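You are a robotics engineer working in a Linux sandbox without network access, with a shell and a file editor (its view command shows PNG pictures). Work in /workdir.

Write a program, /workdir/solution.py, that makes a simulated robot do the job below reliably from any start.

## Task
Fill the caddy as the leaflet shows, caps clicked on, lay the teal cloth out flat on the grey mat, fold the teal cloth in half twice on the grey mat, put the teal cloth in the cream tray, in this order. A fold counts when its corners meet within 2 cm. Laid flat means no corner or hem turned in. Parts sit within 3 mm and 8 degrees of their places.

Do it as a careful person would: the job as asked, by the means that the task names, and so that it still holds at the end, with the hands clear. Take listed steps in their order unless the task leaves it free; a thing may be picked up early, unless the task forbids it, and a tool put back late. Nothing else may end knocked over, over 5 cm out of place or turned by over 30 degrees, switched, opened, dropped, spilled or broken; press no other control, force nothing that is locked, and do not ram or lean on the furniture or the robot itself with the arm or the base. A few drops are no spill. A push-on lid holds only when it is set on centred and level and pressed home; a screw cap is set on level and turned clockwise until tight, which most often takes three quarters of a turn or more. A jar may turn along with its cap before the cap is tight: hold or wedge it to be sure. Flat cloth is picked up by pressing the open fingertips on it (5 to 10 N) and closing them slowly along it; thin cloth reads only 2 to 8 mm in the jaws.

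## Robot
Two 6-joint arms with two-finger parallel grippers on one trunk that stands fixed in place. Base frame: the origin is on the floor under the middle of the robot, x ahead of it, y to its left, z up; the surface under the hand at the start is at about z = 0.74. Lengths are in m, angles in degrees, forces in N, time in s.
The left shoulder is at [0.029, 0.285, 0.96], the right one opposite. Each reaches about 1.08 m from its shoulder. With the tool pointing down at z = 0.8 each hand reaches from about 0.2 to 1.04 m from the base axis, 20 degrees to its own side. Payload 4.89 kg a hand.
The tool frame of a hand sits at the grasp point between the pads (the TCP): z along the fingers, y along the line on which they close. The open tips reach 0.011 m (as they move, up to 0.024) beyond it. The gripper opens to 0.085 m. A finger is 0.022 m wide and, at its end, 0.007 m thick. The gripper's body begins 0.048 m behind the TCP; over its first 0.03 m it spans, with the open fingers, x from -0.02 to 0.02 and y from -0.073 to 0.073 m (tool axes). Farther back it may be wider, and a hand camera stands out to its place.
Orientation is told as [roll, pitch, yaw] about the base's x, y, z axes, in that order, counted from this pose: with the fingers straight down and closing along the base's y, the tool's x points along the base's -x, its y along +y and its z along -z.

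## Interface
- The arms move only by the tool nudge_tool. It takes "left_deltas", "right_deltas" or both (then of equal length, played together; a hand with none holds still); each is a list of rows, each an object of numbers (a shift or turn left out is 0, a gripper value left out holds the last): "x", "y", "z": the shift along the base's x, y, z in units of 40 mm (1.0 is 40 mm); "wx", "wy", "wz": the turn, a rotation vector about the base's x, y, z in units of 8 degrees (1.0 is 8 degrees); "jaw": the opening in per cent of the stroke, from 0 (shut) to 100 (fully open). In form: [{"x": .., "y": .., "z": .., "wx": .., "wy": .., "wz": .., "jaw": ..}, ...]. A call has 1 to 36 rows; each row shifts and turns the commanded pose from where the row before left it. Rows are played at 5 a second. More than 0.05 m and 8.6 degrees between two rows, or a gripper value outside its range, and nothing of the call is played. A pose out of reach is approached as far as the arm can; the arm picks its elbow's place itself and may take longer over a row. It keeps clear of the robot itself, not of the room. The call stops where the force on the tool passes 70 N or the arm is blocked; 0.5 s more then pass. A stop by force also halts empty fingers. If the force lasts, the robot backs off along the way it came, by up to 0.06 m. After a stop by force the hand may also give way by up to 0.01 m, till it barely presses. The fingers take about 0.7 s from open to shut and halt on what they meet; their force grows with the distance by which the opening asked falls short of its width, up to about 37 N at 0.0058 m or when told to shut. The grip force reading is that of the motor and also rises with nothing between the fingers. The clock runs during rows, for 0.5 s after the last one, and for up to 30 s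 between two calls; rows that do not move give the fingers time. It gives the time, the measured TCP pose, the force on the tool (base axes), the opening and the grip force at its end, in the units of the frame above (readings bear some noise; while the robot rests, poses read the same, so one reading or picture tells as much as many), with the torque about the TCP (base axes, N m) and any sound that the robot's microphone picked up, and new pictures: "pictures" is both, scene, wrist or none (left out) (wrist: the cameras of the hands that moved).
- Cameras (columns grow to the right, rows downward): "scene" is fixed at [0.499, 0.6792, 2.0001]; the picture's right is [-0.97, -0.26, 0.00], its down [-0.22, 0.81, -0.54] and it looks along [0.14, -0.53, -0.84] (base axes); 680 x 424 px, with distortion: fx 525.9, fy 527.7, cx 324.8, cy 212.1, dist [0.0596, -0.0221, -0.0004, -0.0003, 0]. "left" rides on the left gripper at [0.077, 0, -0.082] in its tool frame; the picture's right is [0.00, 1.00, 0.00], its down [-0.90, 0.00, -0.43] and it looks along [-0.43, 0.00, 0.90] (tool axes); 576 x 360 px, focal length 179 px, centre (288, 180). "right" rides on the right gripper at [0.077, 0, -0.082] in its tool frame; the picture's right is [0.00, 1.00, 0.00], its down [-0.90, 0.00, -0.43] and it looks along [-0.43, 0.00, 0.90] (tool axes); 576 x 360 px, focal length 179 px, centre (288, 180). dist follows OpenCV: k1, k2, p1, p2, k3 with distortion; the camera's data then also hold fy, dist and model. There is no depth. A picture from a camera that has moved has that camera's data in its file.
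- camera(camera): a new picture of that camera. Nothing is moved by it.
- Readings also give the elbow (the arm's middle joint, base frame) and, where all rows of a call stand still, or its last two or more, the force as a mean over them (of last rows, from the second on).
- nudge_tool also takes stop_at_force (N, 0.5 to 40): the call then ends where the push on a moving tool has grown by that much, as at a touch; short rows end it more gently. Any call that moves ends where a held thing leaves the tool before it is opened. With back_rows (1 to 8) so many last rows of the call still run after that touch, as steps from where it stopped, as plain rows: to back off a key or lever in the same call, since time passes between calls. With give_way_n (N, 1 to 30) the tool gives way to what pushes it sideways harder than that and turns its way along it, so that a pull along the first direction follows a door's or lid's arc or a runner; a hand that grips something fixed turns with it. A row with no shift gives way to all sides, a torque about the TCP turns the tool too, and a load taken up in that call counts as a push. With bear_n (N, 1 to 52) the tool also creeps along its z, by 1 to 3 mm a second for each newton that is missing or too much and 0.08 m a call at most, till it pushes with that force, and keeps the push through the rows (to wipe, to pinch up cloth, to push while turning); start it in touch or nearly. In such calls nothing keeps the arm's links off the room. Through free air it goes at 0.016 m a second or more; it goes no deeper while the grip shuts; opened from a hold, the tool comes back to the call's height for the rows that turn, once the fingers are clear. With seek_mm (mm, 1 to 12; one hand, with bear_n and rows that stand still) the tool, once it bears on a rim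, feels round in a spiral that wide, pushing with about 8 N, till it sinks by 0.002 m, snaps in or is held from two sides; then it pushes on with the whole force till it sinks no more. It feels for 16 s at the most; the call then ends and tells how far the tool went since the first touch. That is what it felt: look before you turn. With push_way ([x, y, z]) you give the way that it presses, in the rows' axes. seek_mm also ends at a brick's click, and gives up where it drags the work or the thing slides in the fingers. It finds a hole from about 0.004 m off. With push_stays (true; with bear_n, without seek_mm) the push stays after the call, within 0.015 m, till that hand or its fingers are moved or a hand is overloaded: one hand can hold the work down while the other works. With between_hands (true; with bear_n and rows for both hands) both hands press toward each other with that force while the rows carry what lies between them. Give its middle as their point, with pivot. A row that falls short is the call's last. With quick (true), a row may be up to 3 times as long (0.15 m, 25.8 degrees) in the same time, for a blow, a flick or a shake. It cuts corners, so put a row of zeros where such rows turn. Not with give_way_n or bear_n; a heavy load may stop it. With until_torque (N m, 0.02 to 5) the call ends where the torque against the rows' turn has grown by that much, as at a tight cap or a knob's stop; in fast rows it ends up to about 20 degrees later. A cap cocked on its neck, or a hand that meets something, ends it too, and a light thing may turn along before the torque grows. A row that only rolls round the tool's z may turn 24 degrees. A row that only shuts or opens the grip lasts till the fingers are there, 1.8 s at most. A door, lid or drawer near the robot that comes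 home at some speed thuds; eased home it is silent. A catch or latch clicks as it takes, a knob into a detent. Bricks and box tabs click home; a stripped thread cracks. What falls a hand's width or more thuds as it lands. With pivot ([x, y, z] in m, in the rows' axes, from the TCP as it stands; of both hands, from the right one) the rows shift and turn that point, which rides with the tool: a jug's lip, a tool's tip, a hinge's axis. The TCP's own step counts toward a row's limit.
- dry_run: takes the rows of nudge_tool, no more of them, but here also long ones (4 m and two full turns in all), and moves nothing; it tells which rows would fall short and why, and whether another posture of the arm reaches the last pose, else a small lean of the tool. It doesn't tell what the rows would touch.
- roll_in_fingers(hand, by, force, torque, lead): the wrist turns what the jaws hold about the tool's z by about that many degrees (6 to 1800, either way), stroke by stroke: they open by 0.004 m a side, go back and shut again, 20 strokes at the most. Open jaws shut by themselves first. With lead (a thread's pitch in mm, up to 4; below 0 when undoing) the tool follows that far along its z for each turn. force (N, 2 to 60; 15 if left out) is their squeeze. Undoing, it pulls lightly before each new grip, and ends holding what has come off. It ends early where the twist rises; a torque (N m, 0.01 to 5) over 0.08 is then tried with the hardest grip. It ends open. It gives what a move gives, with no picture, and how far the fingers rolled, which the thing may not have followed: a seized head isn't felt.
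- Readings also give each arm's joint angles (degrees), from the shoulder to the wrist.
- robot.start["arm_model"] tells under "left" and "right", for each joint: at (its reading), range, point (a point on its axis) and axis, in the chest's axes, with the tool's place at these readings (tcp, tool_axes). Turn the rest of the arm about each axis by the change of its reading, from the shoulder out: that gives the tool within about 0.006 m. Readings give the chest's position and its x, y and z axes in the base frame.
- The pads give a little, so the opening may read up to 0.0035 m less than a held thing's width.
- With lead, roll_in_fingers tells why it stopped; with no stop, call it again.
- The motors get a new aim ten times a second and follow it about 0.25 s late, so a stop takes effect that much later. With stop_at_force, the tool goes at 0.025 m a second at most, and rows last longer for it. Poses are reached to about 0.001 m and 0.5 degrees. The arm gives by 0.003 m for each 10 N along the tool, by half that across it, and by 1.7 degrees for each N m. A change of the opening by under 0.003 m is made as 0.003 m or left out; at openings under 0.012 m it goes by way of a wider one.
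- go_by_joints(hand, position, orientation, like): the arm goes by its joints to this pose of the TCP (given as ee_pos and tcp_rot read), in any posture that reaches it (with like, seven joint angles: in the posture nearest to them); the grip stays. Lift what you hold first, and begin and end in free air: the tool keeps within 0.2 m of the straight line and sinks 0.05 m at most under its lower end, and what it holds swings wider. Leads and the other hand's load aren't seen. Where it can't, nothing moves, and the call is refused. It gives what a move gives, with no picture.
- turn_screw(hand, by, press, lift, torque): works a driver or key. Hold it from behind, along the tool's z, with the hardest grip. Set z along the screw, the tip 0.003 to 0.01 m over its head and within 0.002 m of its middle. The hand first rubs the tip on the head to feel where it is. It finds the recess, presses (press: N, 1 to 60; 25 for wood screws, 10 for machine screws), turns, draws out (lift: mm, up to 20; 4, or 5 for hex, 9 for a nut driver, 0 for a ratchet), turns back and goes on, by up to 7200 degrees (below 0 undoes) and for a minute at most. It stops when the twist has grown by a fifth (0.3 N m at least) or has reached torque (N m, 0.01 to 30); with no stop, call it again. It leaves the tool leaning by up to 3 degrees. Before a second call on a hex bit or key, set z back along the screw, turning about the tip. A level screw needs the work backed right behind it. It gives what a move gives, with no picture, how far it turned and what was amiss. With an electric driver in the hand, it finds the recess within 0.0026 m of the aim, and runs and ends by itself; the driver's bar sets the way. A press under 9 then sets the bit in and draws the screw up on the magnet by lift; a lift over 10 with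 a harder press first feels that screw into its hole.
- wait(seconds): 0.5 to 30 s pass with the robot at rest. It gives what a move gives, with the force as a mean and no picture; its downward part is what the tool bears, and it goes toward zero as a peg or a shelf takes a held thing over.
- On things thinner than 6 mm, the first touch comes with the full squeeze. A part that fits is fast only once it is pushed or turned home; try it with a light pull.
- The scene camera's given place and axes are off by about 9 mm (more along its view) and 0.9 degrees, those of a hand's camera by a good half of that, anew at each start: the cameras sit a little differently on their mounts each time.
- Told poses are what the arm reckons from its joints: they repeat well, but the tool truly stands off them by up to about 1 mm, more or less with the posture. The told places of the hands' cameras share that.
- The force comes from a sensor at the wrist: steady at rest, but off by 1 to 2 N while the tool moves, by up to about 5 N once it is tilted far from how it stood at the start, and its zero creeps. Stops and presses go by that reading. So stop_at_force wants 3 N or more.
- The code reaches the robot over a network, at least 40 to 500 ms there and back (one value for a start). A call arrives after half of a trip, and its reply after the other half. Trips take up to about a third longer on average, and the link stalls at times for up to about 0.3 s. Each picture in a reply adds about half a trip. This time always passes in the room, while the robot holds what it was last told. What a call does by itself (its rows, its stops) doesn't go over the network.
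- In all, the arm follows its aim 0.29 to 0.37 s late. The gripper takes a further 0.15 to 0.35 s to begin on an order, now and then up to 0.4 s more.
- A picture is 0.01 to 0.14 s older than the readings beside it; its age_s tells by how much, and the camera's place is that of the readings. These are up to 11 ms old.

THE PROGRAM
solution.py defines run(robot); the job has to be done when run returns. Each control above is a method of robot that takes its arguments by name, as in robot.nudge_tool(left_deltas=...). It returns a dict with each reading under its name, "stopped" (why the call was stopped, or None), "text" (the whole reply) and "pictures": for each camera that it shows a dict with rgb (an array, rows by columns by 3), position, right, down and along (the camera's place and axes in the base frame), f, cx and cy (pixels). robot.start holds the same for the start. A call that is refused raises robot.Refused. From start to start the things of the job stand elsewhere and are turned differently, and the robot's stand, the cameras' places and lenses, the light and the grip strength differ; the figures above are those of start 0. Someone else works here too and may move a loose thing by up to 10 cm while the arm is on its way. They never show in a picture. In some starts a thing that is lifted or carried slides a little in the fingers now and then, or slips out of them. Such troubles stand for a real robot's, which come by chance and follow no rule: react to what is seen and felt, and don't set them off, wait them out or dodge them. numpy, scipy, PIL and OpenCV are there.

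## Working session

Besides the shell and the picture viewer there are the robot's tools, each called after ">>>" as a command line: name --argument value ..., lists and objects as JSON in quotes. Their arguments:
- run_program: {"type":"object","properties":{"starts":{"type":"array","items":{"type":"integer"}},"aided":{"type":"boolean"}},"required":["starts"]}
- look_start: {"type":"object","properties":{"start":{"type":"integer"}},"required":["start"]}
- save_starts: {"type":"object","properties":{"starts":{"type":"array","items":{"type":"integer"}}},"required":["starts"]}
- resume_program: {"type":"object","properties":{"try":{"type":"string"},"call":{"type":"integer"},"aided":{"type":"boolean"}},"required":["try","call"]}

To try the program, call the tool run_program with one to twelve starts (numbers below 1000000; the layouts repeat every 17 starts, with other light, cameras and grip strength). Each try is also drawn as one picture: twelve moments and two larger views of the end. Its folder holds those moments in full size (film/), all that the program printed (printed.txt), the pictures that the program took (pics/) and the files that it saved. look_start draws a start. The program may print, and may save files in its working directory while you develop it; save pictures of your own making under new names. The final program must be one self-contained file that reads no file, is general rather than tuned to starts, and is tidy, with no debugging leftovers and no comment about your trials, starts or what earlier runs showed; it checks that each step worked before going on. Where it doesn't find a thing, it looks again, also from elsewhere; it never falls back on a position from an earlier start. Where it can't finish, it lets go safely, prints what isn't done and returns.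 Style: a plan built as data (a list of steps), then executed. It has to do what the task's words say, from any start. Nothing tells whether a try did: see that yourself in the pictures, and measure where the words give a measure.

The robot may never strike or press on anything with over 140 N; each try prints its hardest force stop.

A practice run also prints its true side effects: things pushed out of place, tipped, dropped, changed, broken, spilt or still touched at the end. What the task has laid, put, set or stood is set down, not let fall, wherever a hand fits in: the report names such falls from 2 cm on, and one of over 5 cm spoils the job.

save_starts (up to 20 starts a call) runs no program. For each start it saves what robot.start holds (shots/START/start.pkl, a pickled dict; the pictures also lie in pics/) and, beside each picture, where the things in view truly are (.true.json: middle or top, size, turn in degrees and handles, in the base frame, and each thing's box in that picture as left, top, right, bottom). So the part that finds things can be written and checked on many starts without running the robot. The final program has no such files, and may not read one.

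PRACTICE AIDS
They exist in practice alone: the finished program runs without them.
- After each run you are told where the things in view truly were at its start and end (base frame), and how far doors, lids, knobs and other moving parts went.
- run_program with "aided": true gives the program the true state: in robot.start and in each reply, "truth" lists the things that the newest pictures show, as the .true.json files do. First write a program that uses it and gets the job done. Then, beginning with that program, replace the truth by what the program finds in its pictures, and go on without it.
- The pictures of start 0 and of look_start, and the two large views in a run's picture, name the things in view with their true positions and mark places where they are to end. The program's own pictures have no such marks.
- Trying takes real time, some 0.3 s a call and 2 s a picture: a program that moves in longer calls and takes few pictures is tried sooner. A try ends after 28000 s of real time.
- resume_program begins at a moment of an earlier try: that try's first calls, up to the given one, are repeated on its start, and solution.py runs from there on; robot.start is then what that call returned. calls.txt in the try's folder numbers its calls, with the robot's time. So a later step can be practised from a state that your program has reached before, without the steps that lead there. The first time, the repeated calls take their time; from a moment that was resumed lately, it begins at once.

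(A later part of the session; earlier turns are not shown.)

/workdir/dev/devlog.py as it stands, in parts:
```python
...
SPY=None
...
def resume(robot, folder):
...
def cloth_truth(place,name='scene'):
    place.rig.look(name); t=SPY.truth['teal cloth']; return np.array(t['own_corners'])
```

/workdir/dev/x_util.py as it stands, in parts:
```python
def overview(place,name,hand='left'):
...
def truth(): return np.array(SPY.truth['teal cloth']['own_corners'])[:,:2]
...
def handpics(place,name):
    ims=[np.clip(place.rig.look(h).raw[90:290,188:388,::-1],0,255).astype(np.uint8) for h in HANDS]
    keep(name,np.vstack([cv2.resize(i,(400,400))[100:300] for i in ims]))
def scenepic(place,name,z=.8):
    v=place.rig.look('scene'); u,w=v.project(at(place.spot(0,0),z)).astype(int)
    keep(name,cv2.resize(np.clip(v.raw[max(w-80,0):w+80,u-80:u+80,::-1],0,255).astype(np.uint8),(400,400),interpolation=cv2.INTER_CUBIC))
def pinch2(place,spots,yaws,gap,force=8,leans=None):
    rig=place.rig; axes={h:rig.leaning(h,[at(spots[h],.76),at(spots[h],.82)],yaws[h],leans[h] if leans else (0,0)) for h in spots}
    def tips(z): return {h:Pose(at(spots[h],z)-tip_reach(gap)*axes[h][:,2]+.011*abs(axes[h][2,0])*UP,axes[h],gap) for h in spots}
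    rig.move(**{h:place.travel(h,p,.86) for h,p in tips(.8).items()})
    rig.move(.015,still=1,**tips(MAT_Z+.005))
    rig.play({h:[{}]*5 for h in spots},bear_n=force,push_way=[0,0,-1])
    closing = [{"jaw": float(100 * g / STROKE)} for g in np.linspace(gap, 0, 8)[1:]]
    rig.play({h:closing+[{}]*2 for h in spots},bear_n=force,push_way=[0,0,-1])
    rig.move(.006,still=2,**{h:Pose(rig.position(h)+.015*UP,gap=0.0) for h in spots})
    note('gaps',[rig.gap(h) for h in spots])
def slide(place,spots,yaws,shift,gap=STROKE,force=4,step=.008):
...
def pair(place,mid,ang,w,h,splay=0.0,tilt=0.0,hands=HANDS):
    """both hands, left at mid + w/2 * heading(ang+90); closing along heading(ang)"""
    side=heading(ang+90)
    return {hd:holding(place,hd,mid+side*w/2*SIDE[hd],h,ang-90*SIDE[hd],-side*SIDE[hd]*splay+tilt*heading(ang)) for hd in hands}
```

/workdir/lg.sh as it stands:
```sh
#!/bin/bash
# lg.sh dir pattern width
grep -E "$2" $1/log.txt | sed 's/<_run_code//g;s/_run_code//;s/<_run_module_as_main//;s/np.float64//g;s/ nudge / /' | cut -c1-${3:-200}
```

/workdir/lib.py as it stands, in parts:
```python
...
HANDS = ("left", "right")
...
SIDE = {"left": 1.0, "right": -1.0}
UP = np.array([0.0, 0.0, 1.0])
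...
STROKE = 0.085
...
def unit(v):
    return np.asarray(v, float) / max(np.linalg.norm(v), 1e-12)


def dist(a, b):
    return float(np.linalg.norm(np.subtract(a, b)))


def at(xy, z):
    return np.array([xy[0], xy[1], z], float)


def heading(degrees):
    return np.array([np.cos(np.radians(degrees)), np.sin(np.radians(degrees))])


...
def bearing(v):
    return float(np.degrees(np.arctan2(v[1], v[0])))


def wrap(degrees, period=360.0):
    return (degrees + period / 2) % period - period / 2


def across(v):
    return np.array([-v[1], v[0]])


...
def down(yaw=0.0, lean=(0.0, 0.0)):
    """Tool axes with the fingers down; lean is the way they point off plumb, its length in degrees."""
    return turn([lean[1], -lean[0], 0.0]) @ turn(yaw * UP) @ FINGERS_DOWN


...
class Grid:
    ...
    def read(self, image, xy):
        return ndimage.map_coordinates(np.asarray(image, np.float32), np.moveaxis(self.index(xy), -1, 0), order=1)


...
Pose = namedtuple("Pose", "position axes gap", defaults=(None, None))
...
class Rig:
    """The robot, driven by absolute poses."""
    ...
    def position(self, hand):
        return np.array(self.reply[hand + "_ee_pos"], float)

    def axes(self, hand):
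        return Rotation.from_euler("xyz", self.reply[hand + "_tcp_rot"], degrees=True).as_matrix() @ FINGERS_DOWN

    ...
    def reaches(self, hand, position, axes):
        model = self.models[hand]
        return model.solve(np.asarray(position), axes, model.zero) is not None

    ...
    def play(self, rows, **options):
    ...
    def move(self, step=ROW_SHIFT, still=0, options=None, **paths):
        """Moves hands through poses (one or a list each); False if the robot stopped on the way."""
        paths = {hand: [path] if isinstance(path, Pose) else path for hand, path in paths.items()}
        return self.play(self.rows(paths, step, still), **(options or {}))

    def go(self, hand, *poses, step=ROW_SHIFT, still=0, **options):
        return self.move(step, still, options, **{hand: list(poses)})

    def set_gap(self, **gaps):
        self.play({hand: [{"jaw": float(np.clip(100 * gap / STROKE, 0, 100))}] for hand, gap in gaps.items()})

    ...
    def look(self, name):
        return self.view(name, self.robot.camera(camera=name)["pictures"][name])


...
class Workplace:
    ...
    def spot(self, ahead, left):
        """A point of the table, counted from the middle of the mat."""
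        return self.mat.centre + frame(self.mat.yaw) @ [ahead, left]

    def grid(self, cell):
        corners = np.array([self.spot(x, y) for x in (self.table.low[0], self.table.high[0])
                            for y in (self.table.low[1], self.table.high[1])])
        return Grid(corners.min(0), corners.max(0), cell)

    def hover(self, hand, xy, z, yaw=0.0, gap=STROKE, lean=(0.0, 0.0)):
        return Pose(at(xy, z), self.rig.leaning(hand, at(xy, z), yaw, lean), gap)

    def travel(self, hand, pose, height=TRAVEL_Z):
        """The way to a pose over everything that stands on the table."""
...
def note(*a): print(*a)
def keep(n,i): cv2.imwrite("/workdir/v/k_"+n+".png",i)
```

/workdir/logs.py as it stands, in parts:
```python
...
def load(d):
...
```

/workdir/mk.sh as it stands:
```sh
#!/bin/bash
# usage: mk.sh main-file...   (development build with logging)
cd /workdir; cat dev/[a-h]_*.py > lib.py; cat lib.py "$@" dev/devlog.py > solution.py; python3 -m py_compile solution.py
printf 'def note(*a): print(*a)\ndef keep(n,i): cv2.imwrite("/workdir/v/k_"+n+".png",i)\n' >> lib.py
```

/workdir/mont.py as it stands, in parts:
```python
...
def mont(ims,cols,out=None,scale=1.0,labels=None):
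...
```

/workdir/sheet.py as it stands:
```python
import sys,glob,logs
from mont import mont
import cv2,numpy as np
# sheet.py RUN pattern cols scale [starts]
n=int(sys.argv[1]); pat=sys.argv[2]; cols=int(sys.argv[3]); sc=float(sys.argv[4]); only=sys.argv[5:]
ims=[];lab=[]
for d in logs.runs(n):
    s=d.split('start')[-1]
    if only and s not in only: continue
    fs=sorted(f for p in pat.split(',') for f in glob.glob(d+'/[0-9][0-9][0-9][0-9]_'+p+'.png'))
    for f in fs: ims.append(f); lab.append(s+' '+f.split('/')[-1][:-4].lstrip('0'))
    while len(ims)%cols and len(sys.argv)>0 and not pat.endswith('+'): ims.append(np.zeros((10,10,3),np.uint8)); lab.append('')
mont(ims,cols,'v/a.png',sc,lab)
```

>>> resume_program --try "runs/020_start7" --call 165 --aided true

```text
start 7: the program ran to its end; ended at 372 s after 23 calls; force stops 0; side effects: none; picture: runs/021_start7/film.png
truly, at the start (base frame, m): screen spray bottle middle [0.615, -0.355, 0.782], turned -11.0 degrees; alcohol bottle middle [0.666, -0.18, 0.777], turned 173.0 degrees; lens polish bottle middle [0.626, -0.241, 0.773], turned 179.0 degrees; swab tube middle [0.533, -0.264, 0.767], turned -130.0 degrees; air blower middle [0.706, -0.242, 0.781], turned 11.0 degrees; lens brush middle [0.672, -0.407, 0.775], turned -35.0 degrees; cleaning putty pot middle [0.598, -0.175, 0.761], turned -55.0 degrees; blue bottle cap middle [0.645, -0.292, 0.75], turned -116.0 degrees; red bottle cap middle [0.551, -0.386, 0.75], turned -134.0 degrees; green bottle cap middle [0.707, -0.36, 0.75], turned 160.0 degrees; teal cloth middle [0.618, 0.364, 0.759], its own corners [[0.577, 0.454, 0.775], [0.615, 0.402, 0.741], [0.693, 0.324, 0.741], [0.624, 0.435, 0.76]], 24% lying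 open; grey mat top [0.733, 0.065, 0.742], turned -90.0 degrees; cream tray top [0.875, 0.391, 0.744], turned -86.0 degrees; cleaning caddy middle [0.816, -0.275, 0.75], turned -90.0 degrees; cream tray middle [0.875, 0.391, 0.751], turned -86.0 degrees
truly, at the end (base frame, m): screen spray bottle middle [0.615, -0.355, 0.782], turned -11.0 degrees; alcohol bottle middle [0.669, -0.167, 0.777], turned 169.0 degrees; lens polish bottle middle [0.626, -0.241, 0.773], turned 179.0 degrees; swab tube middle [0.533, -0.264, 0.767], turned -130.0 degrees; air blower middle [0.706, -0.242, 0.781], turned 11.0 degrees; lens brush middle [0.672, -0.407, 0.775], turned -35.0 degrees; cleaning putty pot middle [0.598, -0.175, 0.761], turned -55.0 degrees; blue bottle cap middle [0.645, -0.292, 0.75], turned -116.0 degrees; red bottle cap middle [0.551, -0.386, 0.75], turned -134.0 degrees; green bottle cap middle [0.707, -0.36, 0.75], turned 160.0 degrees; teal cloth middle [0.703, 0.042, 0.753], its own corners [[0.734, 0.057, 0.743], [0.764, 0.114, 0.743], [0.765, 0.121, 0.743], [0.764, 0.026, 0.743]], 29% lying open; grey mat top [0.733, 0.065, 0.742], turned -90.0 degrees; cream tray top [0.875, 0.391, 0.744], turned -86.0 degrees; cream tray middle [0.875, 0.391, 0.751], turned -86.0 degrees; cleaning caddy middle [0.816, -0.275, 0.75], turned -90.0 degrees
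real 75
```

```bash
cd /workdir; ./lg.sh runs/021_start7 "^# [1-9]|stop|reach" 200; python3 sheet.py 21 'hang,down,fold' 3 1.0
```

```text
# 4 before 0.0457 [[0.653, 0.201, 0.743], [0.657, 0.207, 0.77], [0.883, 0.024, 0.746], [0.868, 0.024, 0.743]] 0.5 0.77
# 5 [0.7286 0.0679] 309.5888977050781 156.3167724609375 -39.6663703918457
10 346.1 pinch2  L [0.7726, 0.1179, 0.7697] [0.9, -19.9, -130.0] F[2.73, -0.71, 9.37] g0.0189 0.7 R [0.689, 0.0172, 0.7692] [-0.4, -20.5, 50.8] F[2.58, -5.23, 9.36] g0.0264 0.1 stopped in row 4 (right
# 11 gaps [0.0025, 0.0037]
# 22 fold 0.0261 [[0.734, 0.057, 0.743], [0.764, 0.114, 0.743], [0.765, 0.121, 0.743], [0.764, 0.026, 0.743]] 0.29 0.771
```

View /workdir/v/a.png

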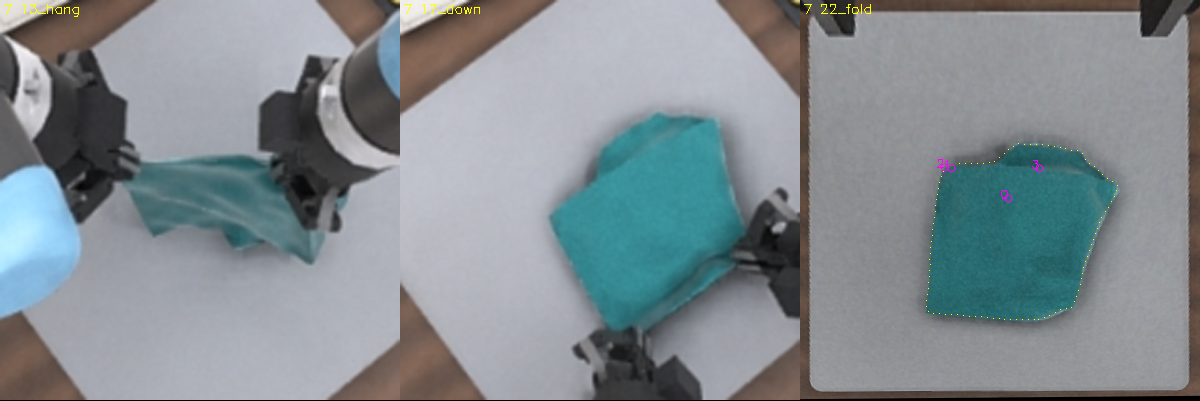

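```bash
cd /workdir; python3 - <<'E'
import pickle
f=open('runs/021_start7/log.pkl','rb'); L=[]
while True:
    try: L.append(pickle.load(f))
    except: break
for i in (9,10,11): print(L[i][2]['text'][:900].replace('\n',' | ')); print()
E
grep -h "stopped in row" runs/0*/log.txt | grep -v TOUCH | sed 's/.*stopped in row/stopped in row/' | cut -c1-110 | sort | uniq -c | sort -rn | head -20
```

```text
time: 343.7 | left_ee_pos: [0.7713, 0.1187, 0.7672] | left_tcp_rot: [0.3, -20.0, -129.7] | left_contact_force: [-1.2, -0.3, 6.3] | left_mean force: [-0.66, -0.39, 4.33] | left_moment: [0.03, -0.12, 0.02] | left_finger_gap: 0.0468 | left_grasp_force: 0.7 | left_joint angles: [7.6, 54.9, 0.0, 64.3, 108.5, 73.0, -123.7] | left_elbow: [0.4039, 0.3669, 1.2039] | right_ee_pos: [0.6875, 0.0171, 0.7668] | right_tcp_rot: [0.4, -20.2, 50.4] | right_contact_force: [-1.2, -2.1, 7.5] | right_mean force: [-0.86, -2.06, 6.28] | right_moment: [0.23, 0.07, 0.06] | right_finger_gap: 0.0468 | right_grasp_force: 1.5 | right_joint angles: [21.6, 46.8, 0.0, 90.3, 154.7, 80.1, -27.3] | right_elbow: [0.3463, -0.2999, 1.251] | left joints allow a turn about the tool's z of: [50.0, -300.0] | right joints allow a turn about the tool's z of: [200.0, -140.0] | chest position: [-0.0003, 0.0001, 0.9599] | chest axes: [[1.0, 0.0, 0.0004], [0.0, 1.0, 0.0], [-0.00

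time: 346.1 | left_ee_pos: [0.7726, 0.1179, 0.7697] | left_tcp_rot: [0.9, -19.9, -130.0] | left_contact_force: [0.3, 0.1, 4.2] | left_mean force: [2.73, -0.71, 9.37] | left_moment: [-0.01, 0.04, -0.02] | left_finger_gap: 0.0189 | left_grasp_force: 0.7 | left_joint angles: [7.6, 54.6, 0.0, 64.6, 109.0, 72.8, -123.8] | left_elbow: [0.403, 0.3669, 1.206] | right_ee_pos: [0.689, 0.0172, 0.7692] | right_tcp_rot: [-0.4, -20.5, 50.8] | right_contact_force: [0.0, -1.6, -0.1] | right_mean force: [2.58, -5.23, 9.36] | right_moment: [0.26, 0.02, 0.07] | right_finger_gap: 0.0264 | right_grasp_force: 0.1 | right_joint angles: [21.7, 46.7, 0.0, 90.4, 155.3, 80.5, -27.6] | right_elbow: [0.3451, -0.2992, 1.2521] | left joints allow a turn about the tool's z of: [50.0, -290.0] | right joints allow a turn about the tool's z of: [200.0, -140.0] | chest position: [-0.0001, 0.0001, 0.9599] | chest axes: [[1.0, 0.0, 0.0001], [0.0, 1.0, 0.0], [-0.0001, 

time: 347.9 | left_ee_pos: [0.7725, 0.118, 0.7843] | left_tcp_rot: [0.9, -19.9, -130.0] | left_contact_force: [0.3, -0.6, 0.3] | left_mean force: [0.28, -0.74, 0.22] | left_moment: [0.11, 0.0, -0.02] | left_finger_gap: 0.0025 | left_grasp_force: 13.4 | left_joint angles: [7.6, 53.6, 0.0, 64.3, 107.6, 72.8, -123.8] | left_elbow: [0.398, 0.3679, 1.2119] | right_ee_pos: [0.6892, 0.0169, 0.7837] | right_tcp_rot: [-0.3, -20.5, 50.8] | right_contact_force: [0.3, -1.6, -1.0] | right_mean force: [0.33, -1.38, -0.92] | right_moment: [0.29, 0.02, 0.05] | right_finger_gap: 0.0037 | right_grasp_force: 7.4 | right_joint angles: [21.6, 45.3, 0.0, 90.3, 153.8, 80.5, -27.6] | right_elbow: [0.3378, -0.302, 1.2591] | left joints allow a turn about the tool's z of: [50.0, -290.0] | right joints allow a turn about the tool's z of: [200.0, -140.0] | chest position: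 [-0.0, 0.0001, 0.9599] | chest axes: [[1.0, 0.0, 0.0], [0.0, 1.0, 0.0], [0.0, 0.0, 1.0]

     12 stopped in row 10 (right hand): the force on the tool changed by as much as was asked; the commanded pose now 
      8 stopped in row 6 (left hand): the force on the tool changed by as much as was asked; the commanded pose now li
      8 stopped in row 4 (right hand): the held thing left the tool; the commanded pose is now the measured one
      7 stopped in row 6 (right hand): the force on the tool changed by as much as was asked; the commanded pose now l
      4 stopped in row 5 (left hand): the force on the tool changed by as much as was asked; the commanded pose now li
      4 stopped in row 3 (right hand): the held thing left the tool; the commanded pose is now the measured one
      4 stopped in row 11 (right hand): the force on the tool changed by as much as was asked; the commanded pose now 
      2 stopped in row 5 (right hand): the force on the tool changed by as much as was asked; the commanded pose now l
      2 stopped in row 4 (right hand): the force on the tool passed its limit at 70 N (the readings are from after the
      2 stopped in row 4 (left hand): the held thing left the tool; the commanded pose is now the measured one
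      2 stopped in row 3 (right hand): the force on the tool passed its limit at 70 N (the readings are from after the
      1 stopped in row 8 (right hand): the held thing left the tool; the commanded pose is now the measured one
      1 stopped in row 6 (right hand): the arm was blocked (hand on the other arm); the commanded pose is now the meas
      1 stopped in row 4 (right hand): the force on the tool passed its limit at 97 N (the readings are from after the
      1 stopped in row 4 (right hand): the force on the tool passed its limit at 79 N (the readings are from after the
      1 stopped in row 4 (right hand): the arm was blocked (hand on the other arm); the commanded pose is now the meas
      1 stopped in row 2 (right hand): the held thing left the tool; the commanded pose is now the measured one
      1 stopped in row 12 (right hand): the force on the tool changed by as much as was asked; the commanded pose now 
```

```bash
cd /workdir; python3 - <<'E'
s=open('dev/x_util.py').read()
s=s.replace('''    closing = [{"jaw": float(100 * g / STROKE)} for g in np.linspace(gap, 0, 8)[1:]]
    rig.play({h:closing+[{}]*2 for h in spots},bear_n=force,push_way=[0,0,-1])
''','''    for k in range(4):
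        n=max(2,int(max(rig.gap(h) for h in spots)/pace))
        if rig.play({h:[{"jaw": float(100 * g / STROKE)} for g in np.linspace(rig.gap(h), 0, n+1)[1:]]+[{}]*2 for h in spots},bear_n=force,push_way=[0,0,-1]): break
''').replace("force=8,leans=None):","force=8,leans=None,pace=.006):").replace("note('gaps',[rig.gap(h) for h in spots])","note('gaps',gap,force,k,[rig.gap(h) for h in spots])")
open('dev/x_util.py','w').write(s)
E
cat > dev/x_f3.py <<'E'
def run(robot):
    place=resume(robot,'008_start7'); rig=place.rig
    mid=np.array([.7286,.0679]); ang=-39.7; side=heading(ang+90); way=heading(ang)
    for s,gap,force,pace in ((.1,.046,8,.006),(-.1,.046,16,.006),(0.03,.046,3,.006),(-.03,.07,8,.006)):
        h='left'
        a=cloth_truth(place)
        pinch2(place,{h:mid+side*.052+way*s},{h:ang-90},gap,force,pace=pace)
        rig.go(h,Pose(rig.position(h)+.02*UP),step=.01,still=1)
        keep('pin',cv2.resize(np.clip(rig.look(h).raw[90:290,188:388,::-1],0,255).astype(np.uint8),(300,300)))
        b=cloth_truth(place); note(np.round((b-a)[:,:2]@way*1000))
        rig.go(h,Pose(rig.position(h)-.031*UP),step=.01)
        rig.play({h:[{}]*4+[{'jaw':100*g/STROKE} for g in np.linspace(0,gap+.012,9)[1:]]+[{}]*2},bear_n=8,push_way=[0,0,-1])
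        rig.go(h,Pose(rig.position(h)+.06*UP),step=.02)
    overview(place,'fold')
E
./mk.sh dev/x_util.py dev/x_f3.py
```

```text
(no output)
```

>>> resume_program --try "runs/020_start7" --call 165 --aided true

```text
start 7: the program ran to its end; ended at 426 s after 53 calls; force stops 0; side effects: none; picture: runs/022_start7/film.png
truly, at the start (base frame, m): screen spray bottle middle [0.615, -0.355, 0.782], turned -11.0 degrees; alcohol bottle middle [0.666, -0.18, 0.777], turned 173.0 degrees; lens polish bottle middle [0.626, -0.241, 0.773], turned 179.0 degrees; swab tube middle [0.533, -0.264, 0.767], turned -130.0 degrees; air blower middle [0.706, -0.242, 0.781], turned 11.0 degrees; lens brush middle [0.672, -0.407, 0.775], turned -35.0 degrees; cleaning putty pot middle [0.598, -0.175, 0.761], turned -55.0 degrees; blue bottle cap middle [0.645, -0.292, 0.75], turned -116.0 degrees; red bottle cap middle [0.551, -0.386, 0.75], turned -134.0 degrees; green bottle cap middle [0.707, -0.36, 0.75], turned 160.0 degrees; teal cloth middle [0.618, 0.364, 0.759], its own corners [[0.577, 0.454, 0.775], [0.615, 0.402, 0.741], [0.693, 0.324, 0.741], [0.624, 0.435, 0.76]], 24% lying open; grey mat top [0.733, 0.065, 0.742], turned -90.0 degrees; cream tray top [0.875, 0.391, 0.744], turned -86.0 degrees; cleaning caddy middle [0.816, -0.275, 0.75], turned -90.0 degrees; cream tray middle [0.875, 0.391, 0.751], turned -86.0 degrees
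truly, at the end (base frame, m): screen spray bottle middle [0.615, -0.355, 0.782], turned -11.0 degrees; alcohol bottle middle [0.669, -0.167, 0.777], turned 169.0 degrees; lens polish bottle middle [0.626, -0.241, 0.773], turned 179.0 degrees; swab tube middle [0.533, -0.264, 0.767], turned -130.0 degrees; air blower middle [0.706, -0.242, 0.781], turned 11.0 degrees; lens brush middle [0.672, -0.407, 0.775], turned -35.0 degrees; cleaning putty pot middle [0.598, -0.175, 0.761], turned -55.0 degrees; blue bottle cap middle [0.645, -0.292, 0.75], turned -116.0 degrees; red bottle cap middle [0.551, -0.386, 0.75], turned -134.0 degrees; green bottle cap middle [0.707, -0.36, 0.75], turned 160.0 degrees; teal cloth middle [0.733, 0.077, 0.747], its own corners [[0.652, 0.201, 0.743], [0.727, 0.19, 0.75], [0.874, 0.084, 0.743], [0.873, 0.026, 0.744]], 48% lying open; grey mat top [0.733, 0.065, 0.742], turned -90.0 degrees; cream tray top [0.875, 0.391, 0.744], turned -86.0 degrees; cream tray middle [0.875, 0.391, 0.751], turned -86.0 degrees; cleaning caddy middle [0.816, -0.275, 0.75], turned -90.0 degrees
real 165
```

```bash
cd /workdir; ./lg.sh runs/022_start7 "^# [1-9]|stop|reach" 200; python3 sheet.py 22 'pin,fold' 5 .8
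```

```text
# 7 gaps 0.046 8 0 [0.0025]
# 10 [  0.  15. -33.   1.]
# 19 gaps 0.046 16 0 [0.0025]
# 22 [-0. 14.  0.  0.]
# 31 gaps 0.046 3 0 [0.0025]
# 34 [  0.   0. -27.   0.]
# 43 gaps 0.07 8 0 [0.0031]
# 46 [  0.  60. -16.   0.]
# 52 fold 0.0418 [[0.652, 0.201, 0.743], [0.727, 0.19, 0.75], [0.874, 0.084, 0.743], [0.873, 0.026, 0.744]] 0.48 0.766
```

View /workdir/v/a.png

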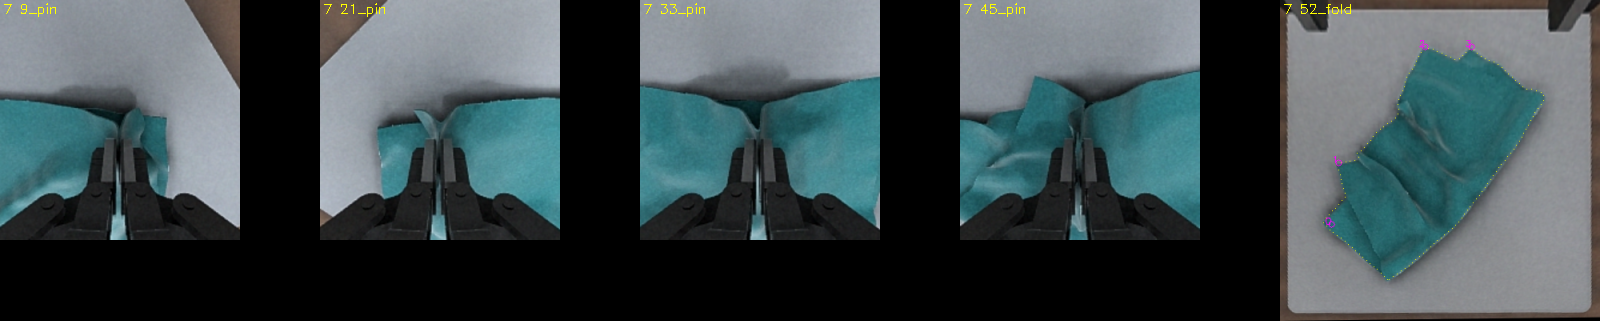

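```bash
cd /workdir; python3 - <<'E'
s=open('dev/x_util.py').read()
s=s.replace('''        if rig.play({h:[{"jaw": float(100 * g / STROKE)} for g in np.linspace(rig.gap(h), 0, n+1)[1:]]+[{}]*2''','''        mv={h:(np.array(plough[h])*rig.gap(h)/2/n/.04 if plough else (0,0)) for h in spots}
        if rig.play({h:[{"jaw": float(100 * g / STROKE),'x':float(mv[h][0]),'y':float(mv[h][1])} for g in np.linspace(rig.gap(h), 0, n+1)[1:]]+[{}]*2''').replace("pace=.006):","pace=.006,plough=None):")
open('dev/x_util.py','w').write(s)
E
cat > dev/x_f3.py <<'E'
def run(robot):
    place=resume(robot,'008_start7'); rig=place.rig
    mid=np.array([.7286,.0679]); ang=-39.7; side=heading(ang+90); way=heading(ang)
    for s,inner,lean,force,pl in ((.11,.02,0,8,1),(-.1,.02,4,8,1),(0.035,.02,4,16,1),(-.035,.02,0,8,0)):
        h='left'; gap=inner+.012
        pinch2(place,{h:mid+side*(.075+.012-gap/2)+way*s},{h:ang},gap,force,{h:-side*lean},.004,{h:-side*pl})
        rig.go(h,Pose(rig.position(h)+.02*UP),step=.01,still=1)
        keep('pin',cv2.resize(np.clip(rig.look(h).raw[110:260,213:363,::-1],0,255).astype(np.uint8),(300,300)))
        note(SPY.truth['teal cloth']['own_corners'])
        rig.go(h,Pose(rig.position(h)-.028*UP+at(side*.01,0)),step=.01)
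        rig.set_gap(left=.03)
        rig.go(h,Pose(rig.position(h)+.06*UP),step=.02)
    overview(place,'fold')
E
./mk.sh dev/x_util.py dev/x_f3.py
```

```text
(no output)
```

>>> resume_program --try "runs/020_start7" --call 165 --aided true

```text
start 7: the program ran to its end; ended at 406 s after 45 calls; force stops 0; side effects: none; picture: runs/023_start7/film.png
truly, at the start (base frame, m): screen spray bottle middle [0.615, -0.355, 0.782], turned -11.0 degrees; alcohol bottle middle [0.666, -0.18, 0.777], turned 173.0 degrees; lens polish bottle middle [0.626, -0.241, 0.773], turned 179.0 degrees; swab tube middle [0.533, -0.264, 0.767], turned -130.0 degrees; air blower middle [0.706, -0.242, 0.781], turned 11.0 degrees; lens brush middle [0.672, -0.407, 0.775], turned -35.0 degrees; cleaning putty pot middle [0.598, -0.175, 0.761], turned -55.0 degrees; blue bottle cap middle [0.645, -0.292, 0.75], turned -116.0 degrees; red bottle cap middle [0.551, -0.386, 0.75], turned -134.0 degrees; green bottle cap middle [0.707, -0.36, 0.75], turned 160.0 degrees; teal cloth middle [0.618, 0.364, 0.759], its own corners [[0.577, 0.454, 0.775], [0.615, 0.402, 0.741], [0.693, 0.324, 0.741], [0.624, 0.435, 0.76]], 24% lying open; grey mat top [0.733, 0.065, 0.742], turned -90.0 degrees; cream tray top [0.875, 0.391, 0.744], turned -86.0 degrees; cleaning caddy middle [0.816, -0.275, 0.75], turned -90.0 degrees; cream tray middle [0.875, 0.391, 0.751], turned -86.0 degrees
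truly, at the end (base frame, m): screen spray bottle middle [0.615, -0.355, 0.782], turned -11.0 degrees; alcohol bottle middle [0.669, -0.167, 0.777], turned 169.0 degrees; lens polish bottle middle [0.626, -0.241, 0.773], turned 179.0 degrees; swab tube middle [0.533, -0.264, 0.767], turned -130.0 degrees; air blower middle [0.706, -0.242, 0.781], turned 11.0 degrees; lens brush middle [0.672, -0.407, 0.775], turned -35.0 degrees; cleaning putty pot middle [0.598, -0.175, 0.761], turned -55.0 degrees; blue bottle cap middle [0.645, -0.292, 0.75], turned -116.0 degrees; red bottle cap middle [0.551, -0.386, 0.75], turned -134.0 degrees; green bottle cap middle [0.707, -0.36, 0.75], turned 160.0 degrees; teal cloth middle [0.734, 0.078, 0.746], its own corners [[0.652, 0.201, 0.743], [0.695, 0.224, 0.745], [0.891, 0.049, 0.743], [0.873, 0.026, 0.744]], 50% lying open; grey mat top [0.733, 0.065, 0.742], turned -90.0 degrees; cream tray top [0.875, 0.391, 0.744], turned -86.0 degrees; cream tray middle [0.875, 0.391, 0.751], turned -86.0 degrees; cleaning caddy middle [0.816, -0.275, 0.75], turned -90.0 degrees
real 124
```

```bash
cd /workdir; ./lg.sh runs/023_start7 "^# [1-9]|stop|reach" 200; python3 sheet.py 23 'pin,fold' 5 .8
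```

```text
# 6 gaps 0.032 8 0 [0.0019]
# 8 [[0.653, 0.201, 0.743], [0.658, 0.207, 0.77], [0.88, 0.02, 0.781], [0.871, 0.025, 0.744]]
# 16 gaps 0.032 8 0 [0.0019]
# 18 [[0.652, 0.201, 0.743], [0.66, 0.192, 0.796], [0.886, 0.034, 0.743], [0.873, 0.026, 0.744]]
# 26 gaps 0.032 16 0 [0.0025]
# 28 [[0.652, 0.201, 0.743], [0.677, 0.211, 0.76], [0.885, 0.053, 0.743], [0.873, 0.026, 0.744]]
# 36 gaps 0.032 8 0 [0.0019]
# 38 [[0.652, 0.201, 0.743], [0.701, 0.216, 0.743], [0.889, 0.05, 0.743], [0.873, 0.026, 0.744]]
# 44 fold 0.0431 [[0.652, 0.201, 0.743], [0.695, 0.224, 0.745], [0.891, 0.049, 0.743], [0.873, 0.026, 0.744]] 0.5 0.762
```

View /workdir/v/a.png

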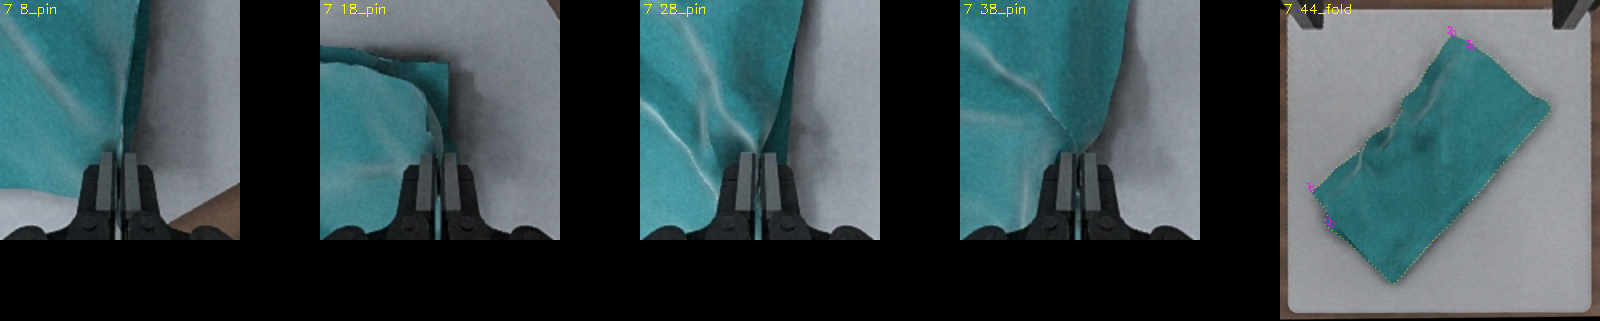

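```bash
cd /workdir; cat >> dev/x_util.py <<'E'
def rect(o):
    (cx,cy),(a,b),ang=cv2.minAreaRect((o.points*1000).astype(np.float32))
    if a<b: a,b,ang=b,a,ang+90
    return np.array([cx,cy])/1000,a/1000,b/1000,wrap(ang,180)
def edge_at(o,p,way):
    t=np.arange(0,.2,.0005); return t[np.argmax(o.grid.read(o.mask,p+t[:,None]*way)<.5)]
E
cat > dev/x_f1.py <<'E'
def run(robot):
    place=resume(robot,'008_start7'); rig=place.rig
    c=cloth_truth(place)[:,:2]
    rig.move(**{h:place.travel(h,place.hover(h,place.spot(-.05,.2*SIDE[h]),.92)) for h in HANDS})
    side=unit(c[1]-c[2]); out=-across(side); ang=bearing(out)
    mid=(c[1]+c[2])/2-out*.137; w=.25
    pinch2(place,{h:mid+side*w/2*SIDE[h] for h in HANDS},{h:ang-90*SIDE[h] for h in HANDS},.04)
    rig.move(.02,**pair(place,mid,ang,w,.17),still=2)
    ang=50; way=heading(ang); end=place.spot(0,0)-way*.065
    rig.move(.02,**pair(place,end+way*.16,ang,w,.165),still=2)
    rig.move(.015,**pair(place,end+way*.015,ang,w,.03,tilt=20)); rig.move(.01,**pair(place,end,ang,w,.008,tilt=30),still=1)
    rig.set_gap(left=.025,right=.025)
    rig.move(.015,**{h:Pose(rig.position(h)-.06*rig.axes(h)[:,2]) for h in HANDS})
    o=overview(place,'fold')
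    mid,a,b,ang=rect(o); note(mid,a,b,ang); side=heading(ang+90); S=25
    spots={'left':mid+side*(edge_at(o,mid,side)-.004-.011*np.cos(np.radians(S))),'right':mid-side*(edge_at(o,mid,-side)-.018)}
    w=dist(*spots.values()); mid=sum(spots.values())/2
    rig.move(**{h:place.travel(h,place.hover(h,mid+side*.15*SIDE[h],.92,ang-90*SIDE[h])) for h in HANDS})
    pinch2(place,spots,{h:ang-90*SIDE[h] for h in HANDS},.046,8,{h:-side*SIDE[h]*S for h in HANDS})
    handpics(place,'pin')
    rig.move(.02,**pair(place,mid,ang,w,.17,S),still=2); scenepic(place,'hang')
    ang=0; way=heading(ang); end=place.spot(0,0)-way*.1
    rig.move(.02,**pair(place,end+way*.16,ang,w,.16,S),still=2)
    rig.move(.015,**pair(place,end+way*.015,ang,w,.03,S)); rig.move(.01,**pair(place,end,ang,w,.012,S),still=1)
    rig.set_gap(left=.03,right=.03)
    rig.move(.015,**{h:Pose(rig.position(h)-.06*rig.axes(h)[:,2]) for h in HANDS})
    overview(place,'fold')
E
./mk.sh dev/x_util.py dev/x_f1.py
```

```text
(no output)
```

>>> resume_program --try "runs/019_start7" --call 145 --aided true

```text
start 7: the program ran to its end; ended at 376 s after 37 calls; force stops 0; side effects: none; picture: runs/024_start7/film.png
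truly, at the start (base frame, m): screen spray bottle middle [0.615, -0.355, 0.782], turned -11.0 degrees; alcohol bottle middle [0.666, -0.18, 0.777], turned 173.0 degrees; lens polish bottle middle [0.626, -0.241, 0.773], turned 179.0 degrees; swab tube middle [0.533, -0.264, 0.767], turned -130.0 degrees; air blower middle [0.706, -0.242, 0.781], turned 11.0 degrees; lens brush middle [0.672, -0.407, 0.775], turned -35.0 degrees; cleaning putty pot middle [0.598, -0.175, 0.761], turned -55.0 degrees; blue bottle cap middle [0.645, -0.292, 0.75], turned -116.0 degrees; red bottle cap middle [0.551, -0.386, 0.75], turned -134.0 degrees; green bottle cap middle [0.707, -0.36, 0.75], turned 160.0 degrees; teal cloth middle [0.618, 0.364, 0.759], its own corners [[0.577, 0.454, 0.775], [0.615, 0.402, 0.741], [0.693, 0.324, 0.741], [0.624, 0.435, 0.76]], 24% lying open; grey mat top [0.733, 0.065, 0.742], turned -90.0 degrees; cream tray top [0.875, 0.391, 0.744], turned -86.0 degrees; cleaning caddy middle [0.816, -0.275, 0.75], turned -90.0 degrees; cream tray middle [0.875, 0.391, 0.751], turned -86.0 degrees
truly, at the end (base frame, m): screen spray bottle middle [0.615, -0.355, 0.782], turned -11.0 degrees; alcohol bottle middle [0.669, -0.167, 0.777], turned 169.0 degrees; lens polish bottle middle [0.626, -0.241, 0.773], turned 179.0 degrees; swab tube middle [0.533, -0.264, 0.767], turned -130.0 degrees; air blower middle [0.706, -0.242, 0.781], turned 11.0 degrees; lens brush middle [0.672, -0.407, 0.775], turned -35.0 degrees; cleaning putty pot middle [0.598, -0.175, 0.761], turned -55.0 degrees; blue bottle cap middle [0.645, -0.292, 0.75], turned -116.0 degrees; red bottle cap middle [0.551, -0.386, 0.75], turned -134.0 degrees; green bottle cap middle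 [0.707, -0.36, 0.75], turned 160.0 degrees; teal cloth middle [0.689, 0.058, 0.749], its own corners [[0.767, 0.121, 0.755], [0.74, 0.112, 0.743], [0.762, 0.115, 0.761], [0.744, 0.142, 0.757]], 28% lying open; grey mat top [0.733, 0.065, 0.742], turned -90.0 degrees; cream tray top [0.875, 0.391, 0.744], turned -86.0 degrees; cream tray middle [0.875, 0.391, 0.751], turned -86.0 degrees; cleaning caddy middle [0.816, -0.275, 0.75], turned -90.0 degrees
real 164
```

```bash
cd /workdir; ./lg.sh runs/024_start7 "^# [1-9]|stop|reach" 200; python3 sheet.py 24 'pin,hang,fold' 4 .9
```

```text
3 287.4   L [0.7237, 0.2341, 0.9237] [0.2, 0.1, -23.2] F[0.5, -0.4, -0.1] g0.0853 0.1 R [0.8678, -0.0085, 0.9164] [-0.9, 0.0, 110.1] F[-0.3, 0.1, 0.0] g0.0496 0.1 right hand out of reach, approached a
# 8 gaps 0.04 8 0 [0.0025, 0.0025]
# 17 fold 0.0445 [[0.643, 0.199, 0.743], [0.644, 0.194, 0.763], [0.872, 0.015, 0.755], [0.871, 0.042, 0.743]] 0.51 0.767
# 18 [0.7259 0.072 ] 0.3140889892578125 0.15951368713378905 -39.102752685546875
# 24 gaps 0.046 8 0 [0.0028, 0.0019]
# 36 fold 0.0245 [[0.767, 0.121, 0.755], [0.74, 0.112, 0.743], [0.762, 0.115, 0.761], [0.744, 0.142, 0.757]] 0.28 0.768
```

View /workdir/v/a.png

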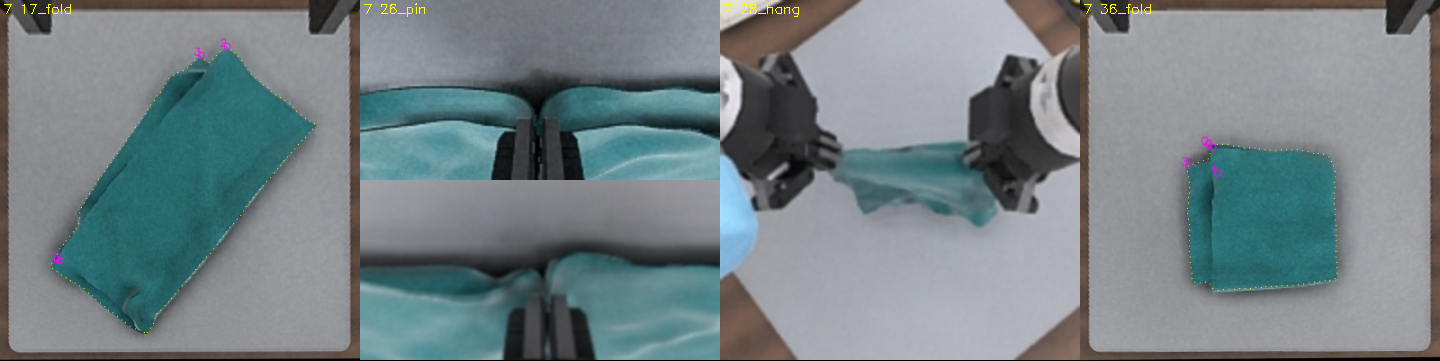

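```bash
cd /workdir; python3 - <<'E'
import json,glob
for s in range(17):
    T={}
    for f in glob.glob(f'shots/{s}/pics/*.true.json'):
        t=json.load(open(f)); t=t if isinstance(t,list) else t.get('things',t)
        for x in t: T[x['name']+('_top' if 'top' in x else '')]=x
    m=T['grey mat_top']['top']; c=T.get('teal cloth',{}); tr=T.get('cream tray_top',{})
    print(s,m[:2],'cloth',[round(c['centre'][i]-m[i],3) for i in (0,1)],c['lies_open'],c['top_z'],'tray',[round(tr['top'][i]-m[i],3) for i in (0,1)],tr['yaw'])
E
python3 - <<'E'
import cv2,numpy as np
from mont import mont
mont([f'/workdir/shots/{s}/pics/000_scene.png' for s in (1,4,15,16)],2,'/workdir/v/a.png',1.0,['1','4','15','16'])
E
```

```text
0 [0.783, -0.035] cloth [-0.139, 0.313] 0.27 0.791 tray [0.148, 0.341] -95.0
1 [0.883, -0.085] cloth [-0.116, 0.312] 0.2 0.834 tray [0.166, 0.362] -102.0
2 [0.833, 0.065] cloth [-0.097, 0.337] 0.23 0.799 tray [0.162, 0.335] -98.0
3 [0.833, -0.035] cloth [-0.103, 0.315] 0.18 0.817 tray [0.198, 0.328] -89.0
4 [0.733, 0.015] cloth [-0.152, 0.264] 0.18 0.835 tray [0.13, 0.346] -89.0
5 [0.833, -0.035] cloth [-0.144, 0.258] 0.19 0.808 tray [0.179, 0.331] -83.0
6 [0.833, 0.015] cloth [-0.142, 0.309] 0.27 0.792 tray [0.145, 0.33] -100.0
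7 [0.733, 0.065] cloth [-0.115, 0.299] 0.24 0.792 tray [0.142, 0.326] -86.0
8 [0.833, 0.015] cloth [-0.135, 0.241] 0.21 0.819 tray [0.162, 0.355] -91.0
9 [0.783, 0.065] cloth [-0.136, 0.274] 0.17 0.826 tray [0.216, 0.342] -116.0
10 [0.733, 0.065] cloth [-0.122, 0.332] 0.2 0.806 tray [0.247, 0.317] -105.0
11 [0.783, -0.035] cloth [-0.107, 0.262] 0.26 0.791 tray [0.16, 0.367] -80.0
12 [0.783, 0.065] cloth [-0.147, 0.272] 0.21 0.802 tray [0.191, 0.337] -107.0
13 [0.783, 0.015] cloth [-0.1, 0.355] 0.16 0.819 tray [0.132, 0.323] -91.0
14 [0.733, 0.065] cloth [-0.128, 0.312] 0.18 0.839 tray [0.146, 0.326] -88.0
15 [0.683, 0.065] cloth [-0.112, 0.289] 0.28 0.793 tray [0.163, 0.363] -86.0
16 [0.483, 0.015] cloth [-0.138, 0.318] 0.2 0.823 tray [0.163, 0.322] -107.0
```

View /workdir/v/a.png

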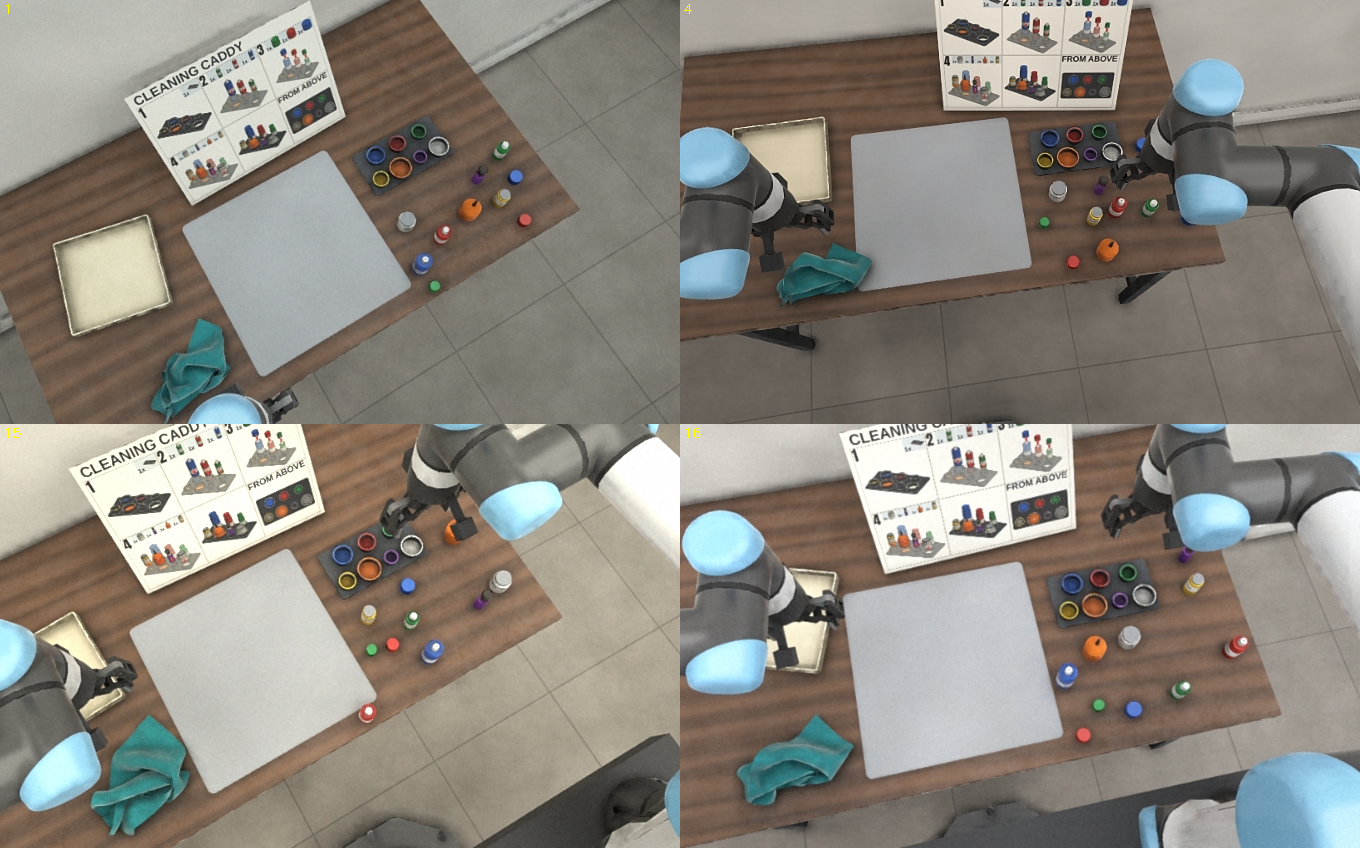

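```bash
cd /workdir; python3 - <<'E'
import pickle
f=open('runs/020_start7/log.pkl','rb'); L=[]
while True:
    try: L.append(pickle.load(f))
    except: break
r=L[3][2]; print(r['stopped']); print([l for l in r['text'].split('\n') if 'reach' in l]); print(len(L[3][1]['left_deltas']), list(r.keys()))
import numpy as np
from lib import *
rig=Rig(type('R',(),{'start':L[0][2]}))
for z in (.77,.86,.93,1.0,1.1,1.2):
    out=[]
    for lean in (0,15,30):
        r=max(r for r in np.arange(.5,1.2,.01) if rig.reaches('left',at([.06,.42]+r*heading(-25),z),down(0,lean*heading(-25))))
        out.append(round(r,2))
    print(z,out)
print([ (x,rig.reaches('left',np.array([x,.125,.77]),down(-90)),rig.reaches('right',np.array([x,-.1,.77]),down(90)),rig.reaches('right',np.array([x,-.1,1.1]),down(90))) for x in (.15,.2,.25)])
E
```

```text
None
['right hand out of reach, approached as far as the arm can: row 6 (row 6: joint 3 at its end (1 is at the shoulder); short by 0.004 m and 0.0 degrees)']
23 ['stopped', 'text', 'time', 'left_ee_pos', 'left_tcp_rot', 'left_contact_force', 'left_moment', 'left_finger_gap', 'left_grasp_force', 'left_joint angles', 'left_elbow', 'right_ee_pos', 'right_tcp_rot', 'right_contact_force', 'right_moment', 'right_finger_gap', 'right_grasp_force', 'right_joint angles', 'right_elbow', 'right hand out of reach, approached as far as the arm can', "left joints allow a turn about the tool's z of", "right joints allow a turn about the tool's z of", 'chest position', 'chest axes', 'stops so far', 'truth', 'pictures']
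0.77 [np.float64(0.91), np.float64(0.97), np.float64(1.02)]
0.86 [np.float64(0.9), np.float64(0.97), np.float64(1.02)]
0.93 [np.float64(0.89), np.float64(0.95), np.float64(1.01)]
1.0 [np.float64(0.86), np.float64(0.93), np.float64(1.0)]
1.1 [np.float64(0.82), np.float64(0.9), np.float64(0.96)]
1.2 [np.float64(0.76), np.float64(0.84), np.float64(0.92)]
[(0.15, True, True, True), (0.2, True, True, True), (0.25, True, True, True)]
```

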